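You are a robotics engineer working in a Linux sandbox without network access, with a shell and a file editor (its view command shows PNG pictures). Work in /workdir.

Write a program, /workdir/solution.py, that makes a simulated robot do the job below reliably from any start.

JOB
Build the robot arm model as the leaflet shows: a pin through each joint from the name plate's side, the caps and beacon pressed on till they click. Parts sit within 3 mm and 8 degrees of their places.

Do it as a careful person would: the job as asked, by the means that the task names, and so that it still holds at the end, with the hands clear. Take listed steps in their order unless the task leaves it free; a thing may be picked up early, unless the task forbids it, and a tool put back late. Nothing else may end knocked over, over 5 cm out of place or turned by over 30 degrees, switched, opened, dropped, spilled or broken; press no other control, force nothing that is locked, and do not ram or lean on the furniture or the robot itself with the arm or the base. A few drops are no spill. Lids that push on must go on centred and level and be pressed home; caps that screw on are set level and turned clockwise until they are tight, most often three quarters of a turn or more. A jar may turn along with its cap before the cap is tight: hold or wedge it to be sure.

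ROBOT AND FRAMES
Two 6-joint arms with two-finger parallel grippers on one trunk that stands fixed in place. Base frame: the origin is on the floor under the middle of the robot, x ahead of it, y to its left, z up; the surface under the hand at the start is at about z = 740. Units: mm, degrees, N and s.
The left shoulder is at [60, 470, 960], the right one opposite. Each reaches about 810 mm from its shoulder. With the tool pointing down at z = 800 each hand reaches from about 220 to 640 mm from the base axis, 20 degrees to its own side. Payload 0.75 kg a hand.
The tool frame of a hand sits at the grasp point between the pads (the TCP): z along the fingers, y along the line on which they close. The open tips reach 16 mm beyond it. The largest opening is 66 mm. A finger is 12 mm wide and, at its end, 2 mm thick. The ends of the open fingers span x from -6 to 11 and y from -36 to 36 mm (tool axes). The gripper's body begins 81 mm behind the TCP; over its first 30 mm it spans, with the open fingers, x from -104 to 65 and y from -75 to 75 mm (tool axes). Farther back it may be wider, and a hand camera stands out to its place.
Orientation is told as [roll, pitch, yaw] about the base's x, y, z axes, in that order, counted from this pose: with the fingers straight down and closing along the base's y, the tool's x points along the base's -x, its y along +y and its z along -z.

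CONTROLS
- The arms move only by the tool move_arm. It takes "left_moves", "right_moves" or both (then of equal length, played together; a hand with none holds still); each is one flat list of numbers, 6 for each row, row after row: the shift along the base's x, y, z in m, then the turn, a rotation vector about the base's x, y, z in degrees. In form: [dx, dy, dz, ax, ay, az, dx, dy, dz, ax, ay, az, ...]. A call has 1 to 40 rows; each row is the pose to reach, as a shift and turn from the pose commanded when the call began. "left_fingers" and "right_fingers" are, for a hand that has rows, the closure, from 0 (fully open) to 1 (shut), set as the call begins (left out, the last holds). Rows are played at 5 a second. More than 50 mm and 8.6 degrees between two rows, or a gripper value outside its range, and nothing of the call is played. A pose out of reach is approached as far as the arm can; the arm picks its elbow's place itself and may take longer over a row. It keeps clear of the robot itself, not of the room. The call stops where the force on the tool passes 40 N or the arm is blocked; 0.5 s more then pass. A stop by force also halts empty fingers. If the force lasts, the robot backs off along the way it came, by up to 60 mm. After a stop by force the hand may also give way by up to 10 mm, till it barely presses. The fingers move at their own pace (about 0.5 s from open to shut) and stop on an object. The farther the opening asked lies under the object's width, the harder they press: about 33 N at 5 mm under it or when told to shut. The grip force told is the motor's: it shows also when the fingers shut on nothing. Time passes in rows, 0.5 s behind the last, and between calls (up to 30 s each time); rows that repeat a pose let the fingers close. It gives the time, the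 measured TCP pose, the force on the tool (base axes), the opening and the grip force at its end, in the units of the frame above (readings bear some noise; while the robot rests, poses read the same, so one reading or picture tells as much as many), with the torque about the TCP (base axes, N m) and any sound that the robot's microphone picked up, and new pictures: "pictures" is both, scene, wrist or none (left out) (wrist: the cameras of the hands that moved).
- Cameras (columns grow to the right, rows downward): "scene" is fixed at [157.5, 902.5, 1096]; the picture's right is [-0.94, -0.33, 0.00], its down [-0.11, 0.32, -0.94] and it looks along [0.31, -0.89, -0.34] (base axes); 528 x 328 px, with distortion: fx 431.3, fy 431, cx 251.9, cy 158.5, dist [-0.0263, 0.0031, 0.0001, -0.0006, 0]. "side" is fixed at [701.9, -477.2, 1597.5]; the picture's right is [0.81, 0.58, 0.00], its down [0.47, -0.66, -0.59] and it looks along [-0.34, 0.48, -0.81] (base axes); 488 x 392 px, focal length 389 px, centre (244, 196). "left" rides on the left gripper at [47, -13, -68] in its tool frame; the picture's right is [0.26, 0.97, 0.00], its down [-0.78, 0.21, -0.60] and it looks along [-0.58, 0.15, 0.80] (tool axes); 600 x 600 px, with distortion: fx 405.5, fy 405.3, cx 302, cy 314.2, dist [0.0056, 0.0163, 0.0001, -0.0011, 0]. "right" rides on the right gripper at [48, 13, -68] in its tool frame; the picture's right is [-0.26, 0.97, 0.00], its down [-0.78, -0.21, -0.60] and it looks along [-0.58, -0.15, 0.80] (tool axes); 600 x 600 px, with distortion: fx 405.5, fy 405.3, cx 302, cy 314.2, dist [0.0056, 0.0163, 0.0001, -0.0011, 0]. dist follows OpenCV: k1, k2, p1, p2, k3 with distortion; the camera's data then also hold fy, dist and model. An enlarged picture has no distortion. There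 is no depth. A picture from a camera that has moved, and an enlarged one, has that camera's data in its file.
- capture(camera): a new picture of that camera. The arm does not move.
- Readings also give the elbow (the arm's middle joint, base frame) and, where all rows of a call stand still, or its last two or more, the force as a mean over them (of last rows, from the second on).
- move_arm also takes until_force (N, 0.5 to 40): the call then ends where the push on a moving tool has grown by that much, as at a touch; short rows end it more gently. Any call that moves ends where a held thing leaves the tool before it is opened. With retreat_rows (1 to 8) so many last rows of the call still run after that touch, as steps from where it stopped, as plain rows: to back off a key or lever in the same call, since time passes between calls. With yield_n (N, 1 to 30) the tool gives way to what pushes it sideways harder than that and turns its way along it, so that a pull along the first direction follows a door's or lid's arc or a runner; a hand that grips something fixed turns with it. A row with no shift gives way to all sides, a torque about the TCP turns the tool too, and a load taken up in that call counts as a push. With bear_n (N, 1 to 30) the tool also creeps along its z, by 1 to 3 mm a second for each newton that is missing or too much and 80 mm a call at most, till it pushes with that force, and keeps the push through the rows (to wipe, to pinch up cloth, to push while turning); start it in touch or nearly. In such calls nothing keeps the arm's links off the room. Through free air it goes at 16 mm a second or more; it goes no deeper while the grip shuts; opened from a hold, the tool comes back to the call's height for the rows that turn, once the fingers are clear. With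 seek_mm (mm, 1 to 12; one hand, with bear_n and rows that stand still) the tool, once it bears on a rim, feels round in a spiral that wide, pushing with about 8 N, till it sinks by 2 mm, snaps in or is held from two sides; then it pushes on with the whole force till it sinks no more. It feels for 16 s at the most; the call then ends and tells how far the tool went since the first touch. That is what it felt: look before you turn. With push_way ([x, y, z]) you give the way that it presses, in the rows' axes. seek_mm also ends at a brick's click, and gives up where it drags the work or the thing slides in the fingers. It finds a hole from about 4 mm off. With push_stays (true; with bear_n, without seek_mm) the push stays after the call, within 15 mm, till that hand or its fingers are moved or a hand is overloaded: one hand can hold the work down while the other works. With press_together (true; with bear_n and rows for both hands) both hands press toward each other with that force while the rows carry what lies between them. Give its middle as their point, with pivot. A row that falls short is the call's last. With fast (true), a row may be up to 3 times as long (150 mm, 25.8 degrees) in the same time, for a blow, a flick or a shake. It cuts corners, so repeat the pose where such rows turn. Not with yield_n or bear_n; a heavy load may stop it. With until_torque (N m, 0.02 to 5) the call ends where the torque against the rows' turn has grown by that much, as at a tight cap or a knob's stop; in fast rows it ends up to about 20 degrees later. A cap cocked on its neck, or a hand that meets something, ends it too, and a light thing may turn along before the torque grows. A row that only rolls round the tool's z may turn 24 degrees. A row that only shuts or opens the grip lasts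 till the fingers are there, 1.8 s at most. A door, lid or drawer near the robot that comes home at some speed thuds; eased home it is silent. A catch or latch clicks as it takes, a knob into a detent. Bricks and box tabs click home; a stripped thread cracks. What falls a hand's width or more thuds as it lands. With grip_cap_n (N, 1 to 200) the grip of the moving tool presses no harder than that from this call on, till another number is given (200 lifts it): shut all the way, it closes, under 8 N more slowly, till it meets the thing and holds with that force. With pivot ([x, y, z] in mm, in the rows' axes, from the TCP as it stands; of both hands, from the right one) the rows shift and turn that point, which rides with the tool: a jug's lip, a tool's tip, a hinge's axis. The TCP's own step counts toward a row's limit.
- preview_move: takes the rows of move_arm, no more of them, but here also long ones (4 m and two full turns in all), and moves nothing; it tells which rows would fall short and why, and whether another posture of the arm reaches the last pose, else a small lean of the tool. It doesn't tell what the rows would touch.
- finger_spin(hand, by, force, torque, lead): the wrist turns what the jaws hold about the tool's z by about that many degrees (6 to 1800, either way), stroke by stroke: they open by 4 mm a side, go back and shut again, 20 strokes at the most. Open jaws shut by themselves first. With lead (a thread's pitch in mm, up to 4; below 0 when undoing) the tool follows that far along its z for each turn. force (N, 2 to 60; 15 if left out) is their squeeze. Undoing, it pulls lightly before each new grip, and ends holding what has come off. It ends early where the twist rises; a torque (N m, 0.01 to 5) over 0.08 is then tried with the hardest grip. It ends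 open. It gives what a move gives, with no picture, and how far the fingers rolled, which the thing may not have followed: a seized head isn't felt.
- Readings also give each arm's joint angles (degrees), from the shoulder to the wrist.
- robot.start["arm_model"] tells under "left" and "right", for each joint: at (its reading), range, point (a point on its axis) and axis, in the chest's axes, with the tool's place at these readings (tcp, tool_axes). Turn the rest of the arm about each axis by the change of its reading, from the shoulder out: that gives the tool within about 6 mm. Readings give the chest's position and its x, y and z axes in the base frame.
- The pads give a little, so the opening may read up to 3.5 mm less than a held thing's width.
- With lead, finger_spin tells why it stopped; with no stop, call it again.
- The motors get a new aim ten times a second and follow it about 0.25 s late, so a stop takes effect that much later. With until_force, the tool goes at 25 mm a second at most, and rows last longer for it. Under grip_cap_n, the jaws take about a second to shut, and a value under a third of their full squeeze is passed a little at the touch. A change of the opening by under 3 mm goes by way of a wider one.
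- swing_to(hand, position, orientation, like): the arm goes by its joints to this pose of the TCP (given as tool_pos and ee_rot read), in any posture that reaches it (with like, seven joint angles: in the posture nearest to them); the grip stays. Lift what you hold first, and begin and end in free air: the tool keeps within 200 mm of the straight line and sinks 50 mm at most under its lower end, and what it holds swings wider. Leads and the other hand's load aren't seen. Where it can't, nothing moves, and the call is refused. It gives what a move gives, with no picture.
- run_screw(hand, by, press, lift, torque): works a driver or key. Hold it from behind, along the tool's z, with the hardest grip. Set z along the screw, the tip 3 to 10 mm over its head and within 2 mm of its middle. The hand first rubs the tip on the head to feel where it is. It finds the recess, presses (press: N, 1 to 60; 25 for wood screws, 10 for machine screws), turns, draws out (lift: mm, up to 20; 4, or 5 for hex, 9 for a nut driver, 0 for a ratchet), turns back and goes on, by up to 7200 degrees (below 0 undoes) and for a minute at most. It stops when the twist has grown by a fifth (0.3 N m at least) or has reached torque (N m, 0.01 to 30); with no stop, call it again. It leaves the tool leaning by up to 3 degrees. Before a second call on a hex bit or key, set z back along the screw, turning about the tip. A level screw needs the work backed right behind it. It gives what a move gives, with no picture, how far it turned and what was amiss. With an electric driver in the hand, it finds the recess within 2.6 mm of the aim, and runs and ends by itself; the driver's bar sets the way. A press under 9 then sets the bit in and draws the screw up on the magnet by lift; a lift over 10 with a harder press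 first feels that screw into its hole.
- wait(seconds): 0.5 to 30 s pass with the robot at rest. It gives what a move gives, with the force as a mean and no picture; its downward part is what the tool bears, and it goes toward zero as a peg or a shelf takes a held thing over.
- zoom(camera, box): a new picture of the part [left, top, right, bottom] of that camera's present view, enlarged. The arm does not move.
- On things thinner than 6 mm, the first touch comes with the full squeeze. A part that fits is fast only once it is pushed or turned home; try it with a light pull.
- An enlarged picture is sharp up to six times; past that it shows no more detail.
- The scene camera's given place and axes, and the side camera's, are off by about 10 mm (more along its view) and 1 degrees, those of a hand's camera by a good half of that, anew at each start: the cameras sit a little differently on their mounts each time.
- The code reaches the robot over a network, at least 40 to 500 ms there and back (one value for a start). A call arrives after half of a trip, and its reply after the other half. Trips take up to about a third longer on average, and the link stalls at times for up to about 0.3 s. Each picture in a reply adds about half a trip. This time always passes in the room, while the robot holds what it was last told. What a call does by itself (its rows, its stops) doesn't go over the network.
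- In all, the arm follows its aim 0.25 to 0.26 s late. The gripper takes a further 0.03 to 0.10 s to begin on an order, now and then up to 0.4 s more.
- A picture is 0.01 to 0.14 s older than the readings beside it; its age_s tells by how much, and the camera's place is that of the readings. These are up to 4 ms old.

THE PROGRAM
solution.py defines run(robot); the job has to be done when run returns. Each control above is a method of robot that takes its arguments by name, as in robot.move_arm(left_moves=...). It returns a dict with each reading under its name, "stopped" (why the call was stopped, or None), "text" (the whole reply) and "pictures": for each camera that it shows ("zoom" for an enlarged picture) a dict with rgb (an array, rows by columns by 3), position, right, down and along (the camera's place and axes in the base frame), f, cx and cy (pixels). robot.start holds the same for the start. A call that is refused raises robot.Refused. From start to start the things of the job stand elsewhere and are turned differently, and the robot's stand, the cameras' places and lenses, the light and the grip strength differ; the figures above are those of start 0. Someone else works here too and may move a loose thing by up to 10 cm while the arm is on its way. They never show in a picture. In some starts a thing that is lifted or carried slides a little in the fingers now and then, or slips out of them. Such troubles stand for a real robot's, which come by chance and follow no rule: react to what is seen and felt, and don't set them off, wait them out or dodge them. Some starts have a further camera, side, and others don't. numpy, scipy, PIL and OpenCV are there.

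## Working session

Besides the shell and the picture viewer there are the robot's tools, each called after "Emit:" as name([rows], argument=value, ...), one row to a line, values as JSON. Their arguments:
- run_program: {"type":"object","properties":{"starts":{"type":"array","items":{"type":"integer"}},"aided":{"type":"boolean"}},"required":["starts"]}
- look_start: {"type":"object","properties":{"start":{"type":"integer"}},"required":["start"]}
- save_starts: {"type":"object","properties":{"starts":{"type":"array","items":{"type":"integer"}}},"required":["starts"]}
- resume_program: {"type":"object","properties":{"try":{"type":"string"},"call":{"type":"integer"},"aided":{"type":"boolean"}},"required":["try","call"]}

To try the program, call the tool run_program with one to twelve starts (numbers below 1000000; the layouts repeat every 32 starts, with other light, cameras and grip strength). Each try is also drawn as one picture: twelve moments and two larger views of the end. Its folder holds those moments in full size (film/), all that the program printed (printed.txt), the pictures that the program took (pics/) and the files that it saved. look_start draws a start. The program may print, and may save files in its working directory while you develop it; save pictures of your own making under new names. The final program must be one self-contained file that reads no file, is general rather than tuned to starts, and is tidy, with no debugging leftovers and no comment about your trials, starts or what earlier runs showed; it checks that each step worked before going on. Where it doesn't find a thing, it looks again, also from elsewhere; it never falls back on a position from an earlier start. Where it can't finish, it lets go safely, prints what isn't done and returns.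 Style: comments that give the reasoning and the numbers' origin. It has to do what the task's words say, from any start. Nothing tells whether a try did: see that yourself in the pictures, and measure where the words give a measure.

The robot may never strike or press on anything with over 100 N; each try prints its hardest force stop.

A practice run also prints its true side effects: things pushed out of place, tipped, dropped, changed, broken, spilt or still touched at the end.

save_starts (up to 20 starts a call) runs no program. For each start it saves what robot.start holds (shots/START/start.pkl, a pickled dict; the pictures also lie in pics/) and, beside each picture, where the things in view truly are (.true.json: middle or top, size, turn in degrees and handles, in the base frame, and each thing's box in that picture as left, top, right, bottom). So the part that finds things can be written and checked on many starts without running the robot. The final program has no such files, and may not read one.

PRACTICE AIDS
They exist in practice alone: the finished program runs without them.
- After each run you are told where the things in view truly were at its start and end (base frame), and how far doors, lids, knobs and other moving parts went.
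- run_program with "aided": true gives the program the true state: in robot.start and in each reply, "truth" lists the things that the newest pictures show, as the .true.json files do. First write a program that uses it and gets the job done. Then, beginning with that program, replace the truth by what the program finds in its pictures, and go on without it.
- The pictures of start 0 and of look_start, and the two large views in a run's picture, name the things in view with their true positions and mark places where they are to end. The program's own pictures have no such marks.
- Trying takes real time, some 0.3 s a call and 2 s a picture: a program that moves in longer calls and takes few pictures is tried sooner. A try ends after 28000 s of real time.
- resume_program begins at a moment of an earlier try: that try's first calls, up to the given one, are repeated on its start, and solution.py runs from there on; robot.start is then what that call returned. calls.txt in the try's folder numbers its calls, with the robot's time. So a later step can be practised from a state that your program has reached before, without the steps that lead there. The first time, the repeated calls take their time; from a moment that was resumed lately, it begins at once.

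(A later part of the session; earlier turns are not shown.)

```bash
cd /workdir; cat src/a_geom.py src/b_parts.py
```

```text
import collections
import contextlib
import functools
import itertools
import math

import cv2
import numpy as np
from scipy.spatial import ConvexHull, cKDTree
from scipy.spatial.distance import cdist
from scipy.spatial.transform import Rotation

# ----------------------------------------------------------------------------
# Poses: 4 x 4 matrices in mm; angles are in degrees unless said otherwise.
# ----------------------------------------------------------------------------

X, Y, Z = np.eye(3)


def norm(v):
    return np.linalg.norm(v, axis=-1)


def unit(v):
    v = np.asarray(v, float)
    return v / np.maximum(norm(v), 1e-12)[..., None]


def rot(axis, degrees):
    return cv2.Rodrigues(unit(axis) * math.radians(degrees))[0]


def rotvec(R):
    return Rotation.from_matrix(R[:3, :3]).as_rotvec(degrees=True)


def pose(R=None, p=(0, 0, 0)):
    T = np.eye(4)
    if R is not None:
        T[:3, :3] = R
    T[:3, 3] = p
    return T


def shift(x=0.0, y=0.0, z=0.0):
    return pose(p=(x, y, z))


def moved(T, by):
    return pose(T[:3, :3], T[:3, 3] + by)


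def inv(T):
    return pose(T[:3, :3].T, -T[:3, :3].T @ T[:3, 3])


def apply(T, points):
    return np.asarray(points, float) @ T[:3, :3].T + T[:3, 3]


def turned_about(T, R, point):
    return pose(R @ T[:3, :3], R @ (T[:3, 3] - point) + point)


def angle(a, b):
    return math.degrees(math.acos(np.clip(unit(a) @ unit(b), -1, 1)))


def turn_onto(a, b):
    """The smallest rotation that takes direction a to direction b."""
    axis = np.cross(unit(a), unit(b))
    if norm(axis) < 1e-9:
        axis = np.cross(a, X if abs(unit(a)[0]) < 0.9 else Y)
    return rot(axis, angle(a, b))


def between(A, B, share):
    turn = rotvec(B[:3, :3] @ A[:3, :3].T)
    return pose(rot(turn, norm(turn) * share) @ A[:3, :3], A[:3, 3] + (B[:3, 3] - A[:3, 3]) * share)


def gap(A, B):
    """How far two poses are apart: (mm, degrees)."""
    return norm(A[:3, 3] - B[:3, 3]), norm(rotvec(A[:3, :3] @ B[:3, :3].T))


def differ(A, B, mm, degrees):
    return np.greater(gap(A, B), (mm, degrees)).any()


def heading(v):
    return math.degrees(math.atan2(v[1], v[0]))


def level(T, height=0.0):
    return pose(rot(Z, heading(T[:, 0])), (*T[:2, 3], height))


def stepped(T, step):
    """T after a step in its own axes: a shift step[:3] and a turn step[3:]."""
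    return T @ pose(rot(step[3:], norm(step[3:])), step[:3])


def own_step(A, B):
    """The step in A's own axes that takes it to B."""
    D = inv(A) @ B
    return np.r_[D[:3, 3], rotvec(D)]


def lever(T):
    """The matrix that restates a small step in T's own axes in the frame that T is given in."""
    R, L = T[:3, :3], np.zeros((6, 6))
    L[:3, :3], L[3:, 3:], L[:3, 3:] = R, R, np.radians(np.cross(T[:3, 3], R.T).T)
    return L


# ----------------------------------------------------------------------------
# Shapes: unions of convex solids.  They serve for fitting to pictures (edges),
# for telling what hides what (rays) and for keeping clear (distances).
# ----------------------------------------------------------------------------

def box(xs, ys, zs):
    """Corners of a box; a single number h stands for the span from -h to h."""
    spans = [(-s, s) if np.isscalar(s) else s for s in (xs, ys, zs)]
    return np.array(list(itertools.product(*spans)), float)


def arc(radius, start=0.0, end=350.0, centre=(0, 0), step=10.0):
    a = np.radians(np.linspace(start, end, round(abs(end - start) / step) + 1))
    return np.c_[np.cos(a), np.sin(a)] * radius + centre


def rounded(xs, ys, radius):
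    (x0, x1), (y0, y1), r = xs, ys, radius
    corners = [(x1 - r, y1 - r), (x0 + r, y1 - r), (x0 + r, y0 + r), (x1 - r, y0 + r)]
    return np.vstack([arc(r, 90 * k, 90 * k + 90, c, 15) for k, c in enumerate(corners)])


def slab(outline_xy, z0, z1):
    return np.array([(x, y, z) for x, y in outline_xy for z in (z0, z1)], float)


def plate(outline_xz, y0, y1):
    return np.array([(x, y, z) for x, z in outline_xz for y in (y0, y1)], float)


def lathed(profile, centre=(0, 0)):
    """A convex body turned about z from (radius, z) pairs."""
    return np.array([(x, y, z) for r, z in profile for x, y in arc(r, centre=centre)], float)


def domed(radius, z0, z1, rounding):
    return lathed([(radius, z0), *arc(rounding, 0, 90, (radius - rounding, z1 - rounding), 22.5)])


def fence(centre, inner, wall, zs):
    """Four walls round a rectangular hollow with the given half sizes."""
    (a, b), at = inner, np.r_[centre, 0]
    return [at + box(a + wall, (s * b, s * (b + wall)), zs) for s in (-1, 1)] + \
           [at + box((s * a, s * (a + wall)), b, zs) for s in (-1, 1)]


class Shape:
    """A union of convex solids, with the rims of its bores as (centre, outward axis, radius)."""

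    def __init__(self, solids, bores=(), spacing=1.5):
        self.solids = [np.asarray(s, float) for s in solids]
        self.corners = np.vstack(self.solids)
        self.low, self.high = self.corners.min(0), self.corners.max(0)
        self.middle = (self.low + self.high) / 2
        self.radius = norm(self.corners - self.middle).max()
        self.planes, self.balls, samples = [], [], []
        for points in self.solids:
            hull = ConvexHull(points)
            faces = hull.equations
            self.planes.append(faces[np.unique(np.round(faces, 4) + 0.0, axis=0, return_index=True)[1]])
            centre = (points.min(0) + points.max(0)) / 2
            self.balls.append((centre, norm(points - centre).max()))
            for i, k in np.argwhere(hull.neighbors > np.arange(len(faces))[:, None]):
                n1, n2 = faces[i, :3], faces[hull.neighbors[i, k], :3]
                if n1 @ n2 < 0.99995:
                    a, b = points[np.delete(hull.simplices[i], k)]
                    count = max(1, round(norm(b - a) / spacing))
                    along = (np.arange(count)[:, None] + 0.5) / count
                    samples.append(np.c_[a + (b - a) * along, np.tile(np.r_[unit(b - a), n1, n2], (count, 1))])
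        p, d, n1, n2 = np.split(np.vstack(samples), 4, axis=1)
        # Where solids meet, a face may be covered: its edge is then an inner corner, or no edge at all.
        cos = (n1 * n2).sum(1)[:, None]
        in1, in2 = unit(n1 * cos - n2), unit(n2 * cos - n1)
        covered1 = self.distance(p + 0.05 * in1 + 0.01 * n1) < 0
        covered2 = self.distance(p + 0.05 * in2 + 0.01 * n2) < 0
        free = np.where(covered1[:, None], n2, n1)
        corner = self.distance(p - 0.1 * np.where(covered1[:, None], in2, in1) + 0.05 * free) < 0
        keep = ~(covered1 | covered2) | ((covered1 ^ covered2) & corner)
        n1, n2 = np.where(covered1[:, None], -n1, n1), np.where(covered2[:, None], -n2, n2)
        samples = [np.c_[p, d, n1, n2, covered1 | covered2][keep]]
        for centre, axis, radius in bores:
            axis = np.asarray(axis, float)
            u = turn_onto(Z, axis)[:, :2].T
            spoke = arc(1, 0, 345, step=15) @ u
            samples.append(np.c_[centre + radius * spoke, np.cross(axis, spoke), np.tile(np.r_[axis, axis, 1], (24, 1))])
        self.edge, self.edge_way, self.face1, self.face2, hollow = np.split(np.vstack(samples), [3, 6, 9, 12], axis=1)
        self.hollow = hollow[:, 0] > 0
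        self.sharp = self.hollow | ((self.face1 * self.face2).sum(1) < math.cos(math.radians(29)))

    def distance(self, points, within=np.inf):
        """Signed distance of points (a lower bound outside); solids farther than `within` are skipped."""
        out = np.full(len(points), float(min(within, 1e6)))
        for planes, (centre, radius) in zip(self.planes, self.balls):
            near = np.flatnonzero(((points - centre) ** 2).sum(1) < (radius + within) ** 2)
            if len(near):
                out[near] = np.minimum(out[near], (points[near] @ planes[:, :3].T + planes[:, 3]).max(1))
        return out

    def hides(self, eye, points, grown=-0.03):
        """Which of the straight lines from the eye to the points pass through the shape."""
        rays = points - eye
        length2 = (rays ** 2).sum(1)
        hidden = np.zeros(len(points), bool)
        for planes, (centre, radius) in zip(self.planes, self.balls):
            share = np.clip(rays @ (centre - eye) / length2, 0, 1)
            near = np.flatnonzero(~hidden & (norm(eye + rays * share[:, None] - centre) < radius + 2 * max(grown, 0)))
            if len(near):
                start = planes[:, :3] @ eye + planes[:, 3] - grown
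                rate = rays[near] @ planes[:, :3].T
                rate[np.abs(rate) < 1e-9] = 1e-9
                cross = -start / rate
                enter, leave = np.where(rate < 0, cross, 0).max(1), np.where(rate > 0, cross, 1).min(1)
                hidden[near] = np.maximum(enter, 0) < np.minimum(leave, 1)
        return hidden

    def visible_edges(self, eye):
        """Indices of the edge samples seen from the eye, and which of them are outlines."""
        look = unit(eye - self.edge)
        a, b = (self.face1 * look).sum(1), (self.face2 * look).sum(1)
        outline = ((a > 0) != (b > 0)) & ~self.hollow
        # A face seen nearly edge-on has its two edges too close together to tell apart.
        index = np.flatnonzero(outline | (self.sharp & (np.minimum(a, b) > 0.06)))
        index = index[~self.hides(eye, self.edge[index])]
        return index, outline[index]
from a_geom import *


# ----------------------------------------------------------------------------
# The kit.  All sizes are measured by fitting these shapes to enlarged pictures.
# Every part goes to its seat along its own -z.  In the base's frame x runs from
# the post to the cube's pocket, and the name plate's side is -y.
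# ----------------------------------------------------------------------------

TABLE = 740.0
CHEEK = 13.4   # half the width of a fork, outside
HOLE = 4.5     # radius of the pin holes


def peg(x, y, z0, z1):
    return lathed([(4, z0), (4, z1 - 1.2), (2.8, z1)], (x, y))


def tongue(x, z0, z1):
    """The 22 x 14 mm end that goes into a fork, chamfered at z1."""
    return np.vstack([box(11, 7, (z0, z1 - math.copysign(2.5, z1 - z0))), box(9, 5, (z1, z1))]) + (x, 0, 0)


def through(x, z, half):
    return [((x, s * half, z), (0, s, 0), HOLE) for s in (-1, 1)]


def fork(z, way):
    """Solids and bores of a fork with its hole at height z, open upward (way 1) or downward (-1)."""
    back = z - 23 * way
    cheek = np.vstack([arc(17, 0, 180 * way, (0, z)), [(-17, back), (17, back)]])
    solids = [plate(cheek, 7.4 * s, CHEEK * s) for s in (-1, 1)] + [box(11.4, 7.4, (back, z - 18 * way))]
    solids += [box((11.4 * s, 17 * s), 7.4, (back, z + 2 * way)) for s in (-1, 1)]
    return solids, through(0, z, CHEEK)


def pocket(centre, inner, zs, lead, wall=2.9):
    """Like a fence, with a lead-in at the top."""
    (a, b), at, (z0, z1) = inner, np.r_[centre, 0], zs
    cut = ((0, z0), (0, z1 - lead), (lead, z1), (wall, z1), (wall, z0))
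    return [at + [(x, s * (b + u), z) for x in (-a - wall, a + wall) for u, z in cut] for s in (-1, 1)] + \
           [at + [(s * (a + u), y, z) for y in (-b - lead, b + lead) for u, z in cut] for s in (-1, 1)]


def base_shape():
    return Shape([slab(rounded((-61.8, 132.2), (-58, 42), 14), 0, 14), lathed([(24, 14), (24, 22.5), (22.5, 24)]),
                  np.vstack([box(10, 10, (24, 38)), box(8, 8, (40, 40))]), peg(-42, -40, 14, 23)]
                 + pocket((109.4, 0), (11.5, 11.5), (14, 20), 1.5) + pocket((62.2, -46.1), (30.6, 3), (14, 22), 1.2), spacing=2.5)


def ring_shape():
    inner, outer = arc(24.6, 0, 360), arc(29, 0, 360)
    return Shape([slab(np.vstack([inner[i:i + 2], outer[i:i + 2]]), 0, 10) for i in range(36)], spacing=2.5)


def shoulder_shape():
    solids, bores = fork(40, 1)
    return Shape(solids + [lathed([(27, 0), (27, 17)]), slab(rounded((-55, -15), (-13, 13), 4), 0, 17), peg(-41, 0, 17, 29)], bores)


def upper_arm_shape():
    end = np.vstack([tongue(10, -37.6, -64), plate([(-1, -34)], -7, 7)])
    beam = plate([(21, -37.6), (-1, -34), (-21, 37.6), (1, 34)], -7, 7)
    return Shape([end, end * (-1, 1, -1), beam], through(10, -46, 7) + through(-10, 46, 7))


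def forearm_shape():
    solids, bores = fork(0, -1)
    solids += [box((-50, -17), 10, (6.2, 15)), peg(-37.1, 0, 15, 27), tongue(88.1, -8, 14),
               plate([(17, 0), (17, 22), (68.2, -8), (64, -28)], -7, 7),
               plate([(68.2, -8), (64, -28), (93.1, -28), (99.1, -22), (99.1, -8)], -7, 7)]
    return Shape(solids, bores + through(88.1, -4, 7))


def head_shape():
    solids, bores = fork(0, -1)
    solids += [box((17, 63), (7.4 * s, CHEEK * s), (3.2, 13.9)) for s in (-1, 1)]
    solids += [box(xs, 7.4, (3.2, 13.9)) for xs in ((17, 25.5), (34.5, 47.5), (56.5, 63))]
    return Shape(solids, bores)


def finger_tray_shape():
    across = pose(rot(Z, 90))
    solids = [slab(rounded((-93.7, 50.5), (-26, 211), 6), 0, 6)] + fence((-63.7, 175), (7.4, 11.4), 3.3, (6, 27))
    solids += [apply(across, tongue(0, 6, top)) + (x, y, 0) for x, y, top in ((-63.7, 72.6, 48), (21, 145, 60))]
    return Shape(solids + fence((-26.5, 0), (8.6, 5.7), 1.8, (6, 28)) + fence((26.5, 0), (8.6, 5.7), 1.8, (6, 28)), spacing=4)


def pin_tray_shape():
    cradle = [box((2, 7.5), 8, (6, 16))] + [box(xs, (9.5 * s, 11.8 * s), (6, 9)) for xs in ((-22, -14), (51, 63)) for s in (-1, 1)]
    solids = [slab(rounded((-35.5, 84.5), (-132, 84), 6), 0, 6)] + [solid + (0, y, 0) for solid in cradle for y in (-48, 0, 48)]
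    return Shape(solids + fence((24.5, -102), (30.6, 3), 3, (6, 14)), spacing=4)


def leaflet_shape():
    """An A3 sheet leaning back by 30 degrees, with its stand behind it and some millimetres to spare."""
    return Shape([plate([(-8, 0), (148, 270), (180, 0)], -224, 224)], spacing=20)


class Thing:
    """A thing on the table, and where it is taken to be."""

    def __init__(self, name, shape, colours, rests=(np.eye(3),), twins=(Z, 1), holds=(), steady=1):
        self.name, self.shape, self.colours = name, shape, colours
        self.rests, self.steady = rests, steady   # how it can lie, but for its heading; in the first so many it may be laid down
        self.falls = ()   # its own directions that can point up after a fall, besides those of its rests
        axis, count = twins
        self.twins = np.array([pose(rot(axis, 360 * k / count)) for k in range(count)])   # turns that leave it the same
        self.round = count > 4
        self.holds = holds   # (point between the pads, line on which they close, width there, how much worse than the best)
        self.parent, self.local = None, None   # the thing or hand that carries it (None: the table), and its pose there
        self.goes_on(None, None, 0)

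    def goes_on(self, mate, seat, depth, tip=(0, 0, 0)):
        """Its seat in the mate's frame, how far short of the seat the two can first touch, and its own point that does."""
        self.mate, self.seat, self.depth, self.tip = mate, seat, depth, np.array(tip)
        return self

    @property
    def known(self):
        return self.local is not None

    @property
    def pose(self):
        return self.parent.pose @ self.local if self.parent else self.local

    @property
    def chain(self):
        """Itself and all that carries it."""
        return [self] + (self.parent.chain if self.parent else [])

    @property
    def middle(self):
        return apply(self.pose, self.shape.middle)

    @property
    def goal(self):
        return self.mate.pose @ self.seat

    @property
    def short(self):
        """How far it is from its seat, along its way there."""
        return (inv(self.goal) @ self.pose)[2, 3]

    def lying(self, R, spot):
        """Its pose when it lies on the table, turned by R, with its middle over a spot."""
        x, y = np.asarray(spot)[:2] - (R @ self.shape.middle)[:2]
        return pose(R, (x, y, TABLE - (self.shape.corners @ R[2]).min()))

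    def allow_any_rest(self):
        self.rests, self.falls = self.rests + tuple(turn_onto(up, Z) for up in self.falls), ()

    def twin_near(self, where, like):
        """Of the poses that are the same as `where` for this thing, the one turned most like `like`."""
        if self.round:
            return pose(turn_onto(like[:3, 2], where[:3, 2]) @ like[:3, :3], where[:3, 3])
        return min(where @ self.twins, key=lambda T: gap(T, like)[1])


class Kit:
    """All things of the job, and the seats that the leaflet gives them."""

    def __init__(self):
        def drum(name, shape, colours, height, width, rests=(np.eye(3),), steady=1):
            return Thing(name, shape, colours, rests, (Z, 24), [((0, 0, height), Y, width, 0)], steady)

        flat, flipped, sides = np.eye(3), rot(X, 180), (rot(X, 90), rot(X, -90))
        self.base = Thing("base", base_shape(), ("slate",),
                          holds=[((0, 0, 32), X, 20, 0), ((0, 0, 32), Y, 20, 0)] + [((0, 0, 21), rot(Z, a) @ X, 48, 1) for a in (30, 60, 120, 150)])
        self.finger_tray = Thing("finger tray", finger_tray_shape(), ("grey",))
        self.pin_tray = Thing("pin tray", pin_tray_shape(), ("grey",))
        self.leaflet = Thing("leaflet", leaflet_shape(), ("paper",))

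        self.ring = drum("ring", ring_shape(), ("mint",), 7.5, 58).goes_on(self.base, shift(z=14), 26)
        self.cube = Thing("cube", Shape([box(10.9, 10.9, (0.1, 21.9))], spacing=1), ("yellow",), twins=(Z, 4),
                          holds=[((0, 0, 16.5), Y, 22, 0)]).goes_on(self.base, shift(109.4, 0, 14), 6)
        self.shoulder = Thing("shoulder", shoulder_shape(), ("green",),
                              holds=[((0, 0, 33), Y, 2 * CHEEK, 0), ((0, 0, 33), X, 34, 0)]
                              + [((0, 0, 11), rot(Z, a) @ Y, 54, 1.5) for a in (-40, -20, 20, 40)]).goes_on(self.base, shift(z=24), 16)
        socket = [((0, 0, 0), -Z, 4.6)]
        self.motor = drum("motor", Shape([lathed([(12.1, 0), (12.1, 24)]), domed(12, 24, 29, 1.8)], socket, 1), ("black", "steel"), 17, 24)
        self.motor.goes_on(self.shoulder, shift(-41, 0, 17), 12)
        beam = rot(Y, -15.6)
        self.upper_arm = Thing("upper arm", upper_arm_shape(), ("cream",), sides, (Y, 2),
                               [(beam @ (0, y, z), beam @ X, 20.2, z / 40) for y in (-2, 2) for z in (0, 20)]
                               + [((-10, y, 49), X, 22, 1.5) for y in (-2, 2)], 2)
        self.upper_arm.goes_on(self.shoulder, shift(-10, 0, 86), 35, (10, 0, -64))
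        self.forearm = Thing("forearm", forearm_shape(), ("green",), (rot(Y, -10),) + sides,
                             holds=[((6, 0, 12), Y, 2 * CHEEK, 0), ((32, 0, 3), Y, 14, 0.5), ((38, 0, -1.4), rot(Y, 30.6) @ Z, 19, 1.5),
                                    ((88.1, 0, 3), X, 22, 4)], steady=3)
        self.forearm.goes_on(self.upper_arm, shift(-10, 0, 46), 35, (0, 0, -17))
        self.weight = drum("counterweight", Shape([lathed([(10, 0), (10, 14)])], socket + [((0, 0, 14), Z, 4.6)], 1), ("steel",), 10.5, 20)
        self.weight.goes_on(self.forearm, shift(-37.1, 0, 15), 12)
        self.head = Thing("gripper head", head_shape(), ("cream",), (rot(Y, 18),) + sides + (flipped, flipped @ rot(Y, -11)),
                          holds=[((5, 0, 11), Y, 2 * CHEEK, 0), ((41, 0, 8.5), Y, 2 * CHEEK, 1), ((41, 0, 8.5), Z, 10.7, 1.5),
                                 ((0, 0, 21), X, 34, 3)], steady=4)
        self.head.goes_on(self.forearm, shift(88.1, 0, -4), 35, (0, 0, -17))
        finger = Shape([box(5.9, 11.9, (0, 9.9)), np.vstack([box(4, 7, (0, -39)), box(2, 4, (-47, -47))])], spacing=1)
        holds = [((x, 0, 7), Y, 24, abs(x)) for x in (-3, 0, 3)] + [((0, 0, 7), X, 12, 0), ((0, 0, -16), X, 8, 1), ((0, 0, -17), Y, 14, 1)]
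        self.fingers = [Thing(name, finger, ("orange",), (rot(Y, 87),), (Z, 2), holds)
                        .goes_on(self.head, shift(x, 0, 13.9), 47, (0, 0, -47)) for name, x in (("inner finger", 30), ("outer finger", 52))]
        self.beacon = drum("beacon", Shape([lathed([(10, 0), (10, 9)]), domed(9.9, 9, 27, 7.6)], socket, 1), ("red", "black"), 14, 20)
        self.beacon.goes_on(self.base, shift(-42, -40, 14), 9)
        sign = Shape([slab(rounded((-2.5, 2.5), (0, 30), 1.1), -30, 30)[:, [2, 0, 1]]])   # lettered on both faces
        self.name_plate = Thing("name plate", sign, ("green",), sides[1:], (Z, 2),
                                [((0, 0, 23), Y, 5, 0)] + [((0, y, 25), X, 60, abs(y)) for y in (-6.5, 0, 6.5)])
        self.name_plate.goes_on(self.base, shift(62.2, -46.1, 14), 8)

        pin = Shape([lathed([(11, 8), (11, 0)]), lathed([(4, 0), (4, -27), (3, -28)]),
                     lathed([(3, -28), (3, -33.5), (2, -35)])], spacing=1)
        cap = Shape([domed(11, 0, 11, 1.4)], [((0, 0, 0), -Z, 3.4)], 1)
        self.pins, self.caps = [], []
        for joint, outer, z in (("shoulder", self.shoulder, 40), ("elbow", self.forearm, 0), ("wrist", self.head, 0)):
            self.pins.append(drum(joint + " pin", pin, ("black",), 7, 22, (rot(X, 77),)))
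            self.pins[-1].goes_on(outer, pose(rot(X, 90), (0, -CHEEK, z)), 35, (0, 0, -35))
            self.caps.append(drum(joint + " cap", cap, ("blue",), 7, 22, (flat, sides[0], flipped), 2))
            self.caps[-1].holds.append(((0, 0, 9), Y, 22, 1))
            self.caps[-1].goes_on(outer, pose(rot(X, -90), (0, 28 - CHEEK, z - 0.3)), 7)   # a pin lies low in its hole

        # The faces of each part's hull that have its centre of mass over them.
        self.shoulder.falls = (-93, 25, -27), (-93, -25, -27), (27, 92, -29), (27, -92, -29), (59, 0, -81)
        self.upper_arm.falls, self.forearm.falls, self.motor.falls = [(98, 0, 20)], [(-11, 0, -99)], (X, -Z)
        self.weight.falls = self.head.falls = self.beacon.falls = [X]
        for part in self.pins + self.fingers:
            part.falls = [-Z] + [(0, 99, 12)] * (part in self.fingers)

        joints = list(zip(self.pins, self.caps))
        self.parts = [self.ring, self.cube, self.shoulder, self.motor, self.upper_arm, *joints[0], self.forearm, *joints[1],
                      self.weight, self.head, *joints[2], *self.fingers, self.beacon, self.name_plate]   # in the leaflet's order
        self.cap_of, self.pin_of = dict(joints), dict(zip(self.caps, self.pins))
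        self.links = [self.shoulder, self.upper_arm, self.forearm, self.head]
        # For each part that gets locked in its seat, the part whose fitting does that.
        self.locks = {self.ring: self.shoulder, **dict(zip(self.links, self.pins[:1] + self.pins)), **self.cap_of,
                      **{part: part for part in (*self.caps, self.beacon)}}
        self.things = [self.base, self.finger_tray, self.pin_tray, self.leaflet, *self.parts]
        # Where the trays keep their parts.
        self.cradles = {self.name_plate: (self.pin_tray, pose(rot(Z, 180), (24.5, -102, 6)))}
        for k in range(3):
            self.cradles[self.pins[k]] = (self.pin_tray, pose(rot(Y, -90), (-13.5, 48 * k - 48, 17)))
            self.cradles[self.caps[k]] = (self.pin_tray, pose(rot(Y, 90), (51.3, 48 * k - 48, 17)))
        for k in range(2):
            self.cradles[self.fingers[k]] = (self.finger_tray, pose(rot(Z, 90), (53 * k - 26.5, 0, 53)))
```

```bash
cd /workdir; cat src/c_arm.py
```

```text
from b_parts import *


# ----------------------------------------------------------------------------
# The arms.  Link lengths and ranges are those of robot.start["arm_model"].
# ----------------------------------------------------------------------------

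UPPER_LINK, FORE_LINK, HAND_LINK = np.array([59.5, 0, 300]), 300.0, 199.7
OPEN = 66.0
PAD = 2.5   # the pads' middle, along the tool's x
# Ranges in use: inside the joints' own, and clear of the stretched elbow (11.2) and the straight wrist (0).
LOWEST, HIGHEST = np.array([-100, -60, 21, -168, 9, -169]), np.array([100, 69.3, 160, 168, 120, 169])
# A finger in tool axes, y counted from its pad outward; fitted to the hand cameras' pictures of it.
FINGER = np.array([(8.81, -0.12, 17.67), (8.81, 1.55, 17.67), (-1.12, -0.12, 16.74), (-1.12, 1.55, 16.74),
                   (20.3, 6.41, -42.52), (20.3, 29.48, -42.52), (-24.24, 6.41, -46.7), (-24.24, 29.48, -46.7)])
# The fingers' rail, the wrist, the motor's housing and the camera: spans in tool axes, and a size of ball to fill them with.
HAND_BODY = [((-30, 30), (-75, 75), (-115, -81), 15), ((-35, 35), (-35, 35), (-225, -115), 30),
             ((-104, -30), (-25, 25), (-160, -95), 18), ((30, 66), (-35, 35), (-110, -58), 13)]


def fingers_at(width):
    return [(FINGER + (0, width / 2, 0)) * (1, s, 1) for s in (1, -1)]


class Trouble(Exception):
    """A step did not go as meant."""


def spins(axis, degrees):
    """Rotation matrices about y (axis 1) or z (axis 2) for an array of angles."""
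    a = np.radians(degrees)
    i, j = (2, 0) if axis == 1 else (0, 1)
    R = np.zeros(np.shape(a) + (3, 3))
    R[..., axis, axis], R[..., i, i], R[..., j, j], R[..., j, i], R[..., i, j] = 1, np.cos(a), np.cos(a), np.sin(a), -np.sin(a)
    return R


def squared_up(R):
    U, _, V = np.linalg.svd(R)
    return U @ V


class Arm:
    """One arm: its geometry, where it truly is, and what its friction is doing."""

    def __init__(self, name):
        self.name = name
        self.side = s = 1 if name == "left" else -1
        self.signs = np.array([-s, 1, 1, -s, 1, -s])
        self.shoulder = np.array([60, 470 * s, 960])
        # The camera's place on the hand by design; each start's own is found from the fingers in its picture.
        self.design_mount = pose(squared_up(np.c_[[.256 * s, .967, 0], [-.776, .205 * s, -.597], [-.577, .152 * s, .802]]),
                                 (47.3, -12.5 * s, -68))
        self.mount = self.design_mount
        self.offsets = np.zeros(6)   # true joint angles less their readings
        self.usual = np.zeros(6)     # the part of the offsets that is the same in all postures
        self.white = None            # gains that take the colour cast out of this hand's pictures
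        self.jaws = Thing(name + " jaws", Shape(fingers_at(OPEN + 0.1), spacing=1), ("black",))
        self.chain = [self]
        self.reading, self.width, self.force = None, OPEN, np.zeros(3)
        self.aim = None              # the joint angles commanded, None when unknown
        self.way = np.zeros(6)       # per joint, -1 to 1: on which side of its friction the command stands
        self.trim = np.zeros((2, 6))
        self.held = None
        self.carried_width = OPEN    # the opening when the hand last came through free air
        self.opening = OPEN          # how far the fingers have room to open where they are
        self.way_out = None          # the pose to which the hand backs out of a tight place

    def frames(self, q):
        """Elbow, wrist and tool pose for (arrays of) joint angles."""
        q = np.asarray(q, float)
        upper = spins(2, q[..., 0]) @ spins(1, q[..., 1])
        fore = upper @ spins(1, q[..., 2])
        elbow = self.shoulder + upper @ UPPER_LINK
        wrist = elbow + fore[..., 2] * FORE_LINK
        T = np.zeros(q.shape[:-1] + (4, 4))
        T[..., :3, :3] = fore @ spins(2, q[..., 3]) @ spins(1, q[..., 4]) @ spins(2, q[..., 5])
        T[..., :3, 3], T[..., 3, 3] = wrist + T[..., :3, 2] * HAND_LINK, 1
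        return elbow, wrist, T

    def tool_at(self, q):
        return self.frames(q)[2]

    def joints_for(self, T, leeway=0.0):
        """True joint angles for (arrays of) tool poses, and how awkward each is (inf: out of range by over `leeway`)."""
        w = T[..., :3, 3] - T[..., :3, 2] * HAND_LINK - self.shoulder
        link, crank = norm(UPPER_LINK), math.atan2(UPPER_LINK[0], UPPER_LINK[2])
        cos = np.clip((norm(w) ** 2 - link ** 2 - FORE_LINK ** 2) / (2 * link * FORE_LINK), -1, 1)
        bend = np.arccos(cos)
        lean = np.arctan2(norm(w[..., :2]), w[..., 2]) - np.arctan2(FORE_LINK * np.sin(bend), link + FORE_LINK * cos)
        waist = np.arctan2(w[..., 1], w[..., 0])
        M = np.swapaxes(spins(2, np.degrees(waist)) @ spins(1, np.degrees(lean + bend)), -1, -2) @ T[..., :3, :3]
        q = np.degrees(np.stack([waist, lean - crank, bend + crank, np.arctan2(M[..., 1, 2], M[..., 0, 2]),
                                 np.arccos(np.clip(M[..., 2, 2], -1, 1)), np.arctan2(M[..., 2, 1], -M[..., 2, 0])], -1))
        room = np.minimum(q - self.offsets - LOWEST, HIGHEST - q + self.offsets)
        awkward = (np.clip(1 - room / (10, 8, 25, 60, 22, 15), 0, 1) ** 2).sum(-1) * 4
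        return q, np.where(room.min(-1) > -leeway, awkward, np.inf)

    def own_steps(self, q):
        """Steps of the tool in its own axes, for a degree of each joint."""
        T, *others = self.tool_at(q + 0.01 * np.eye(7, 6, -1))
        return np.array([own_step(T, other) for other in others]).T / 0.01

    @property
    def q(self):
        return self.reading + self.offsets

    @property
    def tool(self):
        return self.tool_at(self.q)

    pose = tool

    @property
    def pads(self):
        return self.tool @ shift(PAD, 0, 10)

    @property
    def slipped(self):
        """Whether what it held has gone.  In a tight place the fingers may then have shut on something else."""
        return self.held and self.width < (1 if self.way_out is None else max(1, self.carried_width - 4))

    def read(self, reply):
        self.width, self.force = reply[self.name + "_width"], np.array(reply[self.name + "_contact_force"])
        self.reading = np.delete(reply[self.name + "_joint angles"], 2) * self.signs
        # The angles are told to 0.1 degree, up to 1 mm at the tool: the pose reading gives the finer digits.
        R = Rotation.from_euler("xyz", reply[self.name + "_ee_rot"], degrees=True).as_matrix() * (-1, 1, -1)
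        miss, J = own_step(self.tool_at(self.reading), pose(R, reply[self.name + "_tool_pos"])), self.own_steps(self.reading)
        self.reading = self.reading + np.linalg.solve(J.T @ J + np.eye(6), J.T @ miss)

    def lead(self, q, way):
        """By how much the command has to stand ahead of the joints to move them in the given ways.

        Each joint sags under its load, and friction is a dead band about that.  The shoulder's is by far the
        widest: some 20 mm at the tool.  The figures are fitted to free moves; `trim` follows this robot's own.
        """
        elbow, wrist, tool = self.frames(q + 0.01 * np.eye(7, 6, -1))
        height = 1.3 * elbow[:, 2] + 3.05 * wrist[:, 2] + tool[:, 2, 3] - 7 * tool[:, 2, 0]
        load = (height[1:] - height[0]) / 0.01
        band = (0.13, 0.405 + 0.0187 * abs(load[1]), 0.375, 0.115, 0.17, 0.16) + self.trim[1]
        return load * (0, 0.036, 0.019, 0.132, 0.065, 1.08) + self.trim[0] + way * band

    def learn_friction(self, travel):
        """Only a joint that has just slid tells of its friction, and as each move bears 0.6 mm of noise, little at a time."""
        miss = np.clip(self.aim - self.reading - self.lead(self.q, self.way), -0.6, 0.6)
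        self.trim = self.trim + (travel * self.way > 0.5) * miss * (0.01, 0.06, 0.02, 0.01, 0.01, 0.01) * [np.ones(6), self.way]

    def commands(self, path):
        """Commands that make the joints follow a path.  A joint turns back only where that is worth it."""
        rows, turned_at = [], self.q
        for q in path:
            travel = q - turned_at
            going = (travel * self.way > 0) | (np.abs(travel) > (0.04, 0.06, 0.1, 0.1, 0.1, 0.1))
            self.way, turned_at = np.where(going, np.sign(travel), self.way), np.where(going, q, turned_at)
            rows.append(q - self.offsets + self.lead(q, self.way))
        return rows


class Rig:
    """The link to the robot."""

    def __init__(self, robot):
        self.robot = robot
        self.left, self.right = self.arms = Arm("left"), Arm("right")
        self.clicks = 0
        self.pops = []   # where the two hands were whenever something was heard to come off
        self.note(robot.start)

    def other(self, arm):
        return self.right if arm is self.left else self.left

    def note(self, reply):
        for arm in self.arms:
            arm.read(reply)
        sounds = reply["text"].partition("heard:")[2][:80]
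        self.clicks += "snap" in sounds or "click" in sounds
        if "pop" in sounds:
            self.pops.append([arm.tool[:3, 3] for arm in self.arms])
        return reply

    def regain_aim(self, arm):
        """Rows count from the commanded pose, which is unknown at the start and after a stop; a swing sets it."""
        arm.way = np.zeros(6)
        aim = arm.reading + arm.lead(arm.q, arm.way)
        T = arm.tool_at(aim)
        angles = Rotation.from_matrix(T[:3, :3] * (-1, 1, -1)).as_euler("xyz", degrees=True)
        try:
            self.note(self.robot.swing_to(hand=arm.name, position=T[:3, 3].tolist(), orientation=angles.tolist(),
                                          like=np.insert(aim * arm.signs, 2, 0).tolist()))
        except self.robot.Refused:
            pass   # the aim is near enough for `trim` to take up the rest
        arm.aim = aim

    def send(self, arm, commands, width=None, free=True):
        """Play joint commands; `width` is the opening to take as they begin, `free` that nothing is touched."""
        aims, before = [arm.aim], arm.reading
        for command in commands:
            tools = arm.tool_at(np.linspace(aims[-1], command, 9))
            mm, degrees = 8 * np.max([gap(A, B) for A, B in zip(tools, tools[1:])], axis=0)
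            aims += list(np.linspace(aims[-1], command, int(max(mm / 46, degrees / 8)) + 2)[1:])
        for first in range(1, len(aims), 40):
            start = arm.tool_at(arm.aim)
            rows = [np.r_[(T - start)[:3, 3] / 1000, rotvec(T @ inv(start))] for T in arm.tool_at(aims[first:first + 40])]
            order = {arm.name + "_moves": np.ravel(rows).tolist()}
            if width is not None:
                order[arm.name + "_fingers"] = float(np.clip(1 - width / OPEN, 0, 1))
            reply = self.note(self.robot.move_arm(**order))
            arm.aim = aims[first:first + 40][-1]
            if reply["stopped"] or "commanded pose is now" in reply["text"]:
                for either in self.arms:
                    self.regain_aim(either)
                raise Trouble(f"the {arm.name} arm was stopped: {reply['stopped'] or 'out of reach'}")
            if arm.slipped:
                raise Trouble(f"the {arm.held.name} has slipped out of the fingers")
        if free:
            arm.learn_friction(arm.reading - before)

    def follow(self, arm, path, width=None, free=True):
        commands = arm.commands(path)
        self.send(arm, commands + commands[-1:], width, free)

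    def travel(self, arm, corners, width=None):
        """At full pace through a series of joint angles, easing in and out."""
        first, last = corners[1] - corners[0], corners[-2] - corners[-1]
        eased = [corners[-1] + last * min(share, share * 12 / (norm(last) + 1e-6)) for share in (0.4, 0.2, 0.07, 0)]
        self.follow(arm, [corners[0] + first * min(0.2, 2 / (norm(first) + 1e-6)), *corners[1:-1], *eased], width)
        arm.carried_width = arm.width

    def trace(self, arm, poses, free):
        path, awkward = arm.joints_for(np.array(poses), 5)
        if np.abs(np.diff([arm.q, *path], axis=0)).max() > 25 or np.isinf(awkward[-1]):
            raise Trouble(f"the {arm.name} arm cannot go straight there")
        self.follow(arm, path, free=free)

    def line(self, arm, goal, pace=8.0, start=None, free=True):
        """Straight to a pose at about `pace` mm a row, easing off at the end; from `start`, if the hand is a little off it."""
        start = arm.tool if start is None else start
        mm, degrees = gap(start, goal)
        shares = np.sin(np.linspace(0, math.pi / 2, int(max(mm / pace, degrees / 4) * 1.3) + 3))
        self.trace(arm, [between(start, goal, share) for share in shares], free)

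    def wiggle(self, arm, start, goal, radius):
        """Slowly along a line, circling round it: so a part works its way in where it would stick on a chamfer."""
        across = turn_onto(Z, (goal - start)[:3, 3])
        shares = np.linspace(0, 1, int(1.5 * gap(start, goal)[0]) + 7)
        self.trace(arm, [moved(between(start, goal, share), across @ rot(Z, 60 * k) @ X * radius * min(1, 8 * share, 5 - 5 * share))
                         for k, share in enumerate(shares)], False)

    def relax(self, arm):
        """Takes the push off a hand without drawing it back: each joint's command goes to the middle of its friction."""
        arm.way = np.zeros(6)
        self.grip(arm, None)

    def grip(self, arm, width):
        """Open or shut the fingers with the arm standing still."""
        arm.way = arm.way * np.where(np.abs(arm.way) == 1, (1, 0.7, 0.7, 1, 1, 1), 1)
        self.send(arm, [arm.reading + arm.lead(arm.q, arm.way)] * 4, width, free=False)
```

```bash
cd /workdir; sed -n 1,330p src/f_job.py
```

```text
from e_plan import *


# ----------------------------------------------------------------------------
# The job.
# ----------------------------------------------------------------------------

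# Views of the left hand (eye, target, roll) that cover its half of the table twice over; mirrored for the right.
SURVEY = [((280, 130, 1170), (380, 20, 740), 50), ((260, 130, 1160), (310, 80, 740), 60), ((250, 70, 1090), (400, -20, 740), 85),
          ((300, 120, 1170), (640, 0, 790), 50), ((420, 190, 1110), (420, 0, 740), -40), ((400, 260, 1160), (450, 260, 740), -60),
          ((440, 300, 1140), (600, 330, 740), 15), ((330, 230, 1170), (430, 220, 740), 40), ((280, 350, 1170), (330, 350, 740), 30)]
HIDDEN, MISSING, SEEN = range(3)   # what a picture says of a thing; of two pictures the higher counts
CAPPED = 47.0   # from a pin's head to the top of its cap, once that has clicked


class Job:
    def __init__(self, robot):
        self.rig, self.kit = Rig(robot), Kit()
        self.belief, self.planner = Belief(self.kit, self.rig.arms), Planner(self.kit, self.rig.arms)
        self.parked = set()
        self.doubtful = set()   # things that may not be where they are taken to be
        self.unclicked = {*self.kit.caps, self.kit.beacon}
        self.shifted = set()    # parts that were put aside before their turn
        self.offered = set()    # parts that have been at their seats
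        self.located = set()    # things that have been looked for on their own
        self.base_place = None  # the base's pose when it had been slid to where it is worked on

    def say(self, *words):#DEV
        pass#DEV
    step = trial = say#DEV

    # Getting about

    def back_out(self, arm):
        """Straight out of a tight place, as far as the arm reaches."""
        goal, arm.way_out = arm.way_out, None
        if goal is not None:
            if not arm.held and arm.width < arm.opening - 3:
                self.rig.grip(arm, arm.opening)
            stops = [between(arm.tool, goal, share) for share in (1, 0.8, 0.6, 0.4, 0.2)]
            self.rig.line(arm, next((T for T in stops if arm.joints_for(T, 4)[1] < np.inf), arm.tool), 9)

    def park(self, arm):
        self.back_out(arm)
        if arm not in self.parked:
            aside = pose(np.diag([-1.0, 1, -1]), (280, 450 * arm.side, 1080))
            self.rig.travel(arm, self.planner.route(arm, aside, arm.width))
            self.parked.add(arm)

    def go(self, arm, goal, width=None, alone=True):
        """Takes a hand to a pose; if `alone`, the other one first gets out of its way."""
        if alone:
            self.park(self.rig.other(arm))
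        self.back_out(arm)
        route = self.planner.route(arm, goal, max(arm.width, width or 0))
        self.parked.discard(arm)
        self.rig.travel(arm, route, width)

    # Looking

    def picture(self, arm, round_about=None):
        """A hand camera's whole view, or the 150 mm round about a point, enlarged."""
        robot, corner, size = self.rig.robot, np.zeros(2), SIZE
        if round_about is not None:
            lens, point = robot.start["pictures"][arm.name], apply(inv(arm.tool @ arm.mount), round_about)
            scale = lens["f"] / max(point[2], 50)
            size = min(round(150 * scale), SIZE)
            corner = np.clip(point[:2] * scale + (lens["cx"], lens["cy"]) - size / 2, 0, SIZE - size).round()
        first = arm.white is None
        picture = Picture(arm, robot.zoom(camera=arm.name, box=[int(v) for v in (*corner, *corner + size)])["pictures"]["zoom"])
        if first:
            self.belief.observe(picture, arm.jaws, 0.1)
        picture.blank_hands(self.rig.other(arm))
        return picture

    def study(self, picture, *wanted):
        """Learns from all that a picture shows, the largest things first.  Returns a verdict on each wanted thing."""
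        belief, verdicts = self.belief, dict.fromkeys(wanted, HIDDEN)
        self.last = picture, {}#DEV
        for thing in sorted(self.planner.others(self.kit.leaflet), key=lambda t: -t.shape.radius):
            keen = any(thing in (t, t.chain[-1]) for t in wanted)
            if keen or norm(thing.middle - picture.pose[:3, 3]) < 0.8 * picture.f:
                if keen and len(thing.rests) > 1 and not thing.parent:
                    belief.reconsider(picture, thing)
                score = belief.observe(picture, thing, 0.3 if not keen else 0.12 if thing.mate else 0.05, keen)
                self.last[1][thing] = score#DEV
                if score is not None and score > belief.LIKELY:
                    verdicts[thing] = SEEN
                elif score is not None and belief.share_shown(picture, thing) > (0.3 if keen else 0.6):
                    verdicts[thing] = MISSING
                    self.doubtful |= {thing} if score < 0.17 and not thing.parent else set()
        return [verdicts[thing] for thing in wanted]

    def look(self, arm, *wanted, point=None, blind=False):
        """Whether the first wanted thing is seen (or, if `blind` will do, hidden) and none is missing.

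        The hand's own camera tells, and the other's too if that watches a point.
        """
        picture, helper = self.picture(arm), self.rig.other(arm)
        verdicts = self.study(picture, *wanted)
        if point is not None and helper not in self.parked:
            before = wanted[0].local
            verdicts = np.maximum(verdicts, self.study(self.picture(helper, point), *wanted))
            if differ(before, wanted[0].local, 2.5, 6):   # the second view alone does not tell how far along its line of sight
                self.belief.observe(picture, wanted[0], 0.12)
        return MISSING not in verdicts and (blind or verdicts[0] == SEEN)

    def watch(self, arm, point, *things):
        """Brings the free hand to where it sees the other one's work from aside; a single camera judges depth poorly."""
        other = self.rig.other(arm)
        with contextlib.suppress(Trouble):
            self.go(arm, self.planner.viewpoint(point, 260, [arm], things, [(other.tool @ other.mount)[:3, 3]])[1], OPEN, alone=False)

    def views(self, point, distance, count, *things):
        """Pictures of a place from different sides."""
        eyes = []
        for _ in range(count):
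            arm, tool = self.planner.viewpoint(point, distance, [arm for arm in self.rig.arms if not arm.held], things, eyes)
            self.go(arm, tool, OPEN)
            eyes.append((tool @ arm.mount)[:3, 3])
            yield self.picture(arm)

    def survey(self, astray=0.0):
        pictures = []
        self.empty_hands()
        for arm in self.rig.arms:
            mirror = np.array([1, arm.side, 1])
            for eye, target, roll in SURVEY:
                with contextlib.suppress(Trouble):
                    eye = eye + astray * RANDOM.uniform((-0.5, -0.5, -1), (1, 1, 0))
                    self.go(arm, facing(arm, eye * mirror, target * mirror, roll * arm.side), OPEN)
                    pictures.append(self.picture(arm))
        return pictures

    def take_stock(self):
        """Finds all things; the base comes first, since it calibrates both arms against each other."""
        kit, belief = self.kit, self.belief
        for arm in self.rig.arms:
            self.rig.regain_aim(arm)
        for astray in (0, 40, 60):
            pictures = self.survey(astray)
            if any(belief.find(kit.base, [picture], 15, 5) for picture in pictures):
                break
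        else:
            raise Trouble("the base is not to be seen")
        for picture in pictures:
            belief.observe(picture, kit.base, 0.4)
        belief.find_leaflet(kit.leaflet, pictures)
        for thing in (kit.finger_tray, kit.pin_tray, *kit.cradles, kit.shoulder, kit.forearm, kit.upper_arm, kit.head,
                      kit.ring, kit.cube, kit.beacon, kit.motor, kit.weight):
            if thing in kit.cradles:
                if not kit.cradles[thing][0].known:
                    self.locate(kit.cradles[thing][0])
                self.put_in_tray(thing)
            else:
                score = (#DEV
                belief.find_anyhow(thing, pictures)
                )#DEV
                self.say("found", thing.name, round(100 * score), thing.known and (thing.middle.round(), thing.pose[2, :3].round(2)))#DEV
            for picture in pictures if thing.known else ():
                belief.observe(picture, thing, 0.4)
        for part in kit.parts:
            if part.known and not part.parent:
                belief.settle(part)

    def confirm(self, thing, pictures, point=None):
        """Whether two close views from different sides show a thing where it is taken to be; they are added to `pictures`."""
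        belief, views = self.belief, []
        with contextlib.suppress(Trouble):
            for picture in self.views(thing.middle if point is None else point, 230 + thing.shape.radius, 2, thing):
                views.append(picture)
                self.study(picture, thing)
        pictures += views
        self.doubtful.discard(thing)
        self.say("confirm", thing.name, thing.middle.round(), thing.pose[2, :3].round(2), [round(100 * belief.agreement(p, thing)) for p in views])#DEV
        return bool(views) and np.mean([belief.agreement(picture, thing) for picture in views]) > (0.52 if thing.mate else belief.SURE)

    def seen_seated(self, part):
        short = max(part.short, 0) if part.parent is part.mate else 0
        self.belief.put(part, part.mate, part.goal @ shift(z=short), (0.5, 0.5, 3), 1.5, part.goal)
        return self.confirm(part, [], apply(part.pose, part.shape.high * Z)) and (self.locked(part) or self.sits(part))

    def locate(self, thing):
        """Finds a thing: where it was, round about there, in its seat, in its tray, and at last anywhere on the table."""
        kit, belief, pictures = self.kit, self.belief, []
        self.located.add(thing)
        self.say("locate", thing.name)#DEV
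        if thing.mate and thing.parent is thing.mate:
            return self.seen_seated(thing) or self.lose(thing)
        self.doubtful.discard(thing)
        before = thing.parent, thing.local
        if thing.known:
            belief.shake(thing, (5, 5, 1), (1, 1, 5))
            if self.confirm(thing, pictures) or belief.find_anyhow(thing, pictures) and self.confirm(thing, pictures):
                if not (thing in self.offered and kit.base in thing.mate.chain and self.sits(thing)):
                    return
        if thing in self.offered and kit.base in thing.mate.chain and self.seen_seated(thing):
            return
        if thing in kit.cradles:
            self.put_in_tray(thing)
            if self.confirm(thing, pictures):
                return
        thing.parent, thing.local = (None, None) if thing.mate else before
        if not (belief.find_anyhow(thing, pictures + self.survey(40)) and self.confirm(thing, pictures)):
            thing.parent, thing.local = (None, None) if thing.mate else before
            if before[1] is not None:   # it may have been knocked over
                thing.allow_any_rest()
            raise Trouble(f"the {thing.name} is not to be found")

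    def put_in_tray(self, part):
        tray, cradle = self.kit.cradles[part]
        self.belief.put(part, tray, tray.pose @ cradle, 1, 2)

    def locked(self, part):
        return part in self.kit.locks and self.kit.locks[part] not in self.undone

    def sits(self, part):
        """Whether a part is in its seat, with a margin on what the job allows.  A pin has yet to be pushed home with its cap."""
        off = own_step(part.twin_near(part.goal, part.pose), part.pose)
        self.say("sits", part.name, off)#DEV
        short = 5 if part in self.unclicked else 14 if self.kit.cap_of.get(part) in self.unclicked else 2.2
        return norm(off[:2]) < 2.5 and off[2] < short and norm(off[3:]) < (12 if part in self.unclicked else 6.5)

    def lose(self, part):
        """Takes it that a part, and all that it carries, is loose and may have fallen."""
        for thing, where in [(t, t.pose) for t in self.kit.parts if part in t.chain]:
            self.belief.put(thing, None, where, 2, 3)
            thing.allow_any_rest()
            self.doubtful.add(thing)
            if thing in (*self.kit.caps, self.kit.beacon):
                self.unclicked.add(thing)

    def inspect(self):
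        """Looks the model over from several sides; a part that is missing or out of its seat has to be fitted again."""
        base, belief = self.kit.base, self.belief
        scores, in_place = {part: [] for part in self.kit.parts if base in part.chain}, []
        if not scores:
            return
        belief.loosen(base)
        for part in scores:
            belief.shake(part, (0.5, 0.5, 2), 1, part.goal)
        for picture in self.views(apply(base.pose, (30, 0, 90)), 270, 4):
            self.study(picture, base)
            in_place.append(belief.agreement(picture, base))
            for part, seen in scores.items():
                seen += [belief.match(picture, part).score] if belief.share_shown(picture, part) > 0.3 else []
        if np.mean(in_place) < belief.SURE:
            self.doubtful.add(base)
            raise Trouble("the model is not where it was")
        for part, seen in scores.items():
            suspect = max(seen, default=1) < 0.28 or not (self.locked(part) or self.sits(part))
            if base in part.chain and suspect and not self.seen_seated(part):
                self.say("UNSEAT", part.name, seen)#DEV
                self.lose(part)

    # Handling

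    def reach_for(self, thing, leg, alone=True):
        """Brings the open fingers round a thing, looking at it on the way; returns the pose that they were to take."""
        arm, grasp, root = leg.arm, leg.grasp, thing.chain[-1]

        def tool(back):
            return thing.twin_near(thing.pose, leg.first @ inv(grasp.tool)) @ grasp.tool @ shift(z=-back)

        self.go(arm, tool(STAND_OFF), grasp.opening, alone)
        arm.way_out, arm.opening = tool(STAND_OFF), grasp.opening
        for back, pace in ((26, 12), (0, 6)):
            self.belief.shake(thing if root in self.rig.arms else root, (1.5, 1.5, 0.3), (0.5, 0.5, 2))
            if not self.look(arm, thing) or differ(tool(0), leg.first, 14, 8) and root not in self.rig.arms:
                self.doubtful |= {thing, root} if root not in self.rig.arms else set()
                raise Trouble(f"the {thing.name} is not where it was")
            if back and gap(arm.tool, tool(STAND_OFF))[0] > 6:
                self.rig.line(arm, tool(STAND_OFF))
            self.rig.line(arm, tool(back), pace)
        for _ in range(2):
            if gap(arm.tool, tool(0))[0] > 1.3:
                self.rig.line(arm, tool(0))
        arm.way_out = tool(STAND_OFF)
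        return tool(0)

    def grip(self, thing, leg, alone=True):
        meant = self.reach_for(thing, leg, alone)
        self.rig.grip(leg.arm, 0)
        self.say("grip", thing.name, own_step(leg.arm.tool, meant), leg.arm.width)#DEV
        if not -4 < leg.arm.width - leg.grasp.width < 0.5 + leg.grasp.slack:
            self.doubtful.add(thing)
            raise Trouble(f"the fingers shut to {leg.arm.width:.0f} mm on the {thing.name}")
        return meant

    def take_hold(self, thing, leg):
        """Picks a thing up, or takes it from the other hand."""
        arm, other = leg.arm, self.rig.other(leg.arm)
        meant = self.grip(thing, leg, alone=not other.held)
        squared = stepped(arm.tool, own_step(arm.tool, meant) * (1, 0, 1, 0, 1, 0))   # the pads centre and square what they grip
        self.belief.put(thing, arm, squared @ inv(meant) @ thing.pose, 0.3 + leg.grasp.slack / 4, 0.7 + leg.grasp.slack, arm.pads)
        arm.held, arm.way_out = thing, None
        if other.held:
            other.held = None
            self.let_go(other)
        else:
            self.rig.line(arm, moved(arm.tool, 50 * Z))

    def let_go(self, arm):
        """The fingers first open just enough to free the thing, so that it cannot spring away if it is under strain."""
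        if arm.held:
            self.belief.put(arm.held, None, arm.held.pose, 2, 3)
        arm.held, arm.way_out = None, arm.tool @ shift(z=-STAND_OFF)
        self.rig.grip(arm, arm.width + 3.5 if arm.width + 7 < arm.opening else arm.opening)
        self.back_out(arm)

    def see_in_hand(self, arm, mm, degrees, *more, point=None):
        """Measures how a thing is held, allowing that it has slid so far in the fingers."""
        self.belief.shake(arm.held, (mm, mm / 8, mm), (degrees / 8, degrees, degrees / 8), arm.pads)
        if not self.look(arm, arm.held, *more, point=point, blind=True):
            raise Trouble(f"the {arm.held.name}{' or its place' * len(more)} is not to be seen")

    def lay_down(self, leg):
        arm, thing = leg.arm, leg.arm.held

        def tool(above):
            return moved(thing.twin_near(leg.station.pose, leg.last @ thing.local) @ inv(thing.local), above * Z)

        self.go(arm, tool(50))
        with contextlib.suppress(Trouble):
            self.see_in_hand(arm, 2, 5)
        arm.way_out = tool(50)
        self.rig.line(arm, tool(0.3), 6, free=False)
        self.let_go(arm)
        if not self.look(arm, thing):
            self.doubtful.add(thing)
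```

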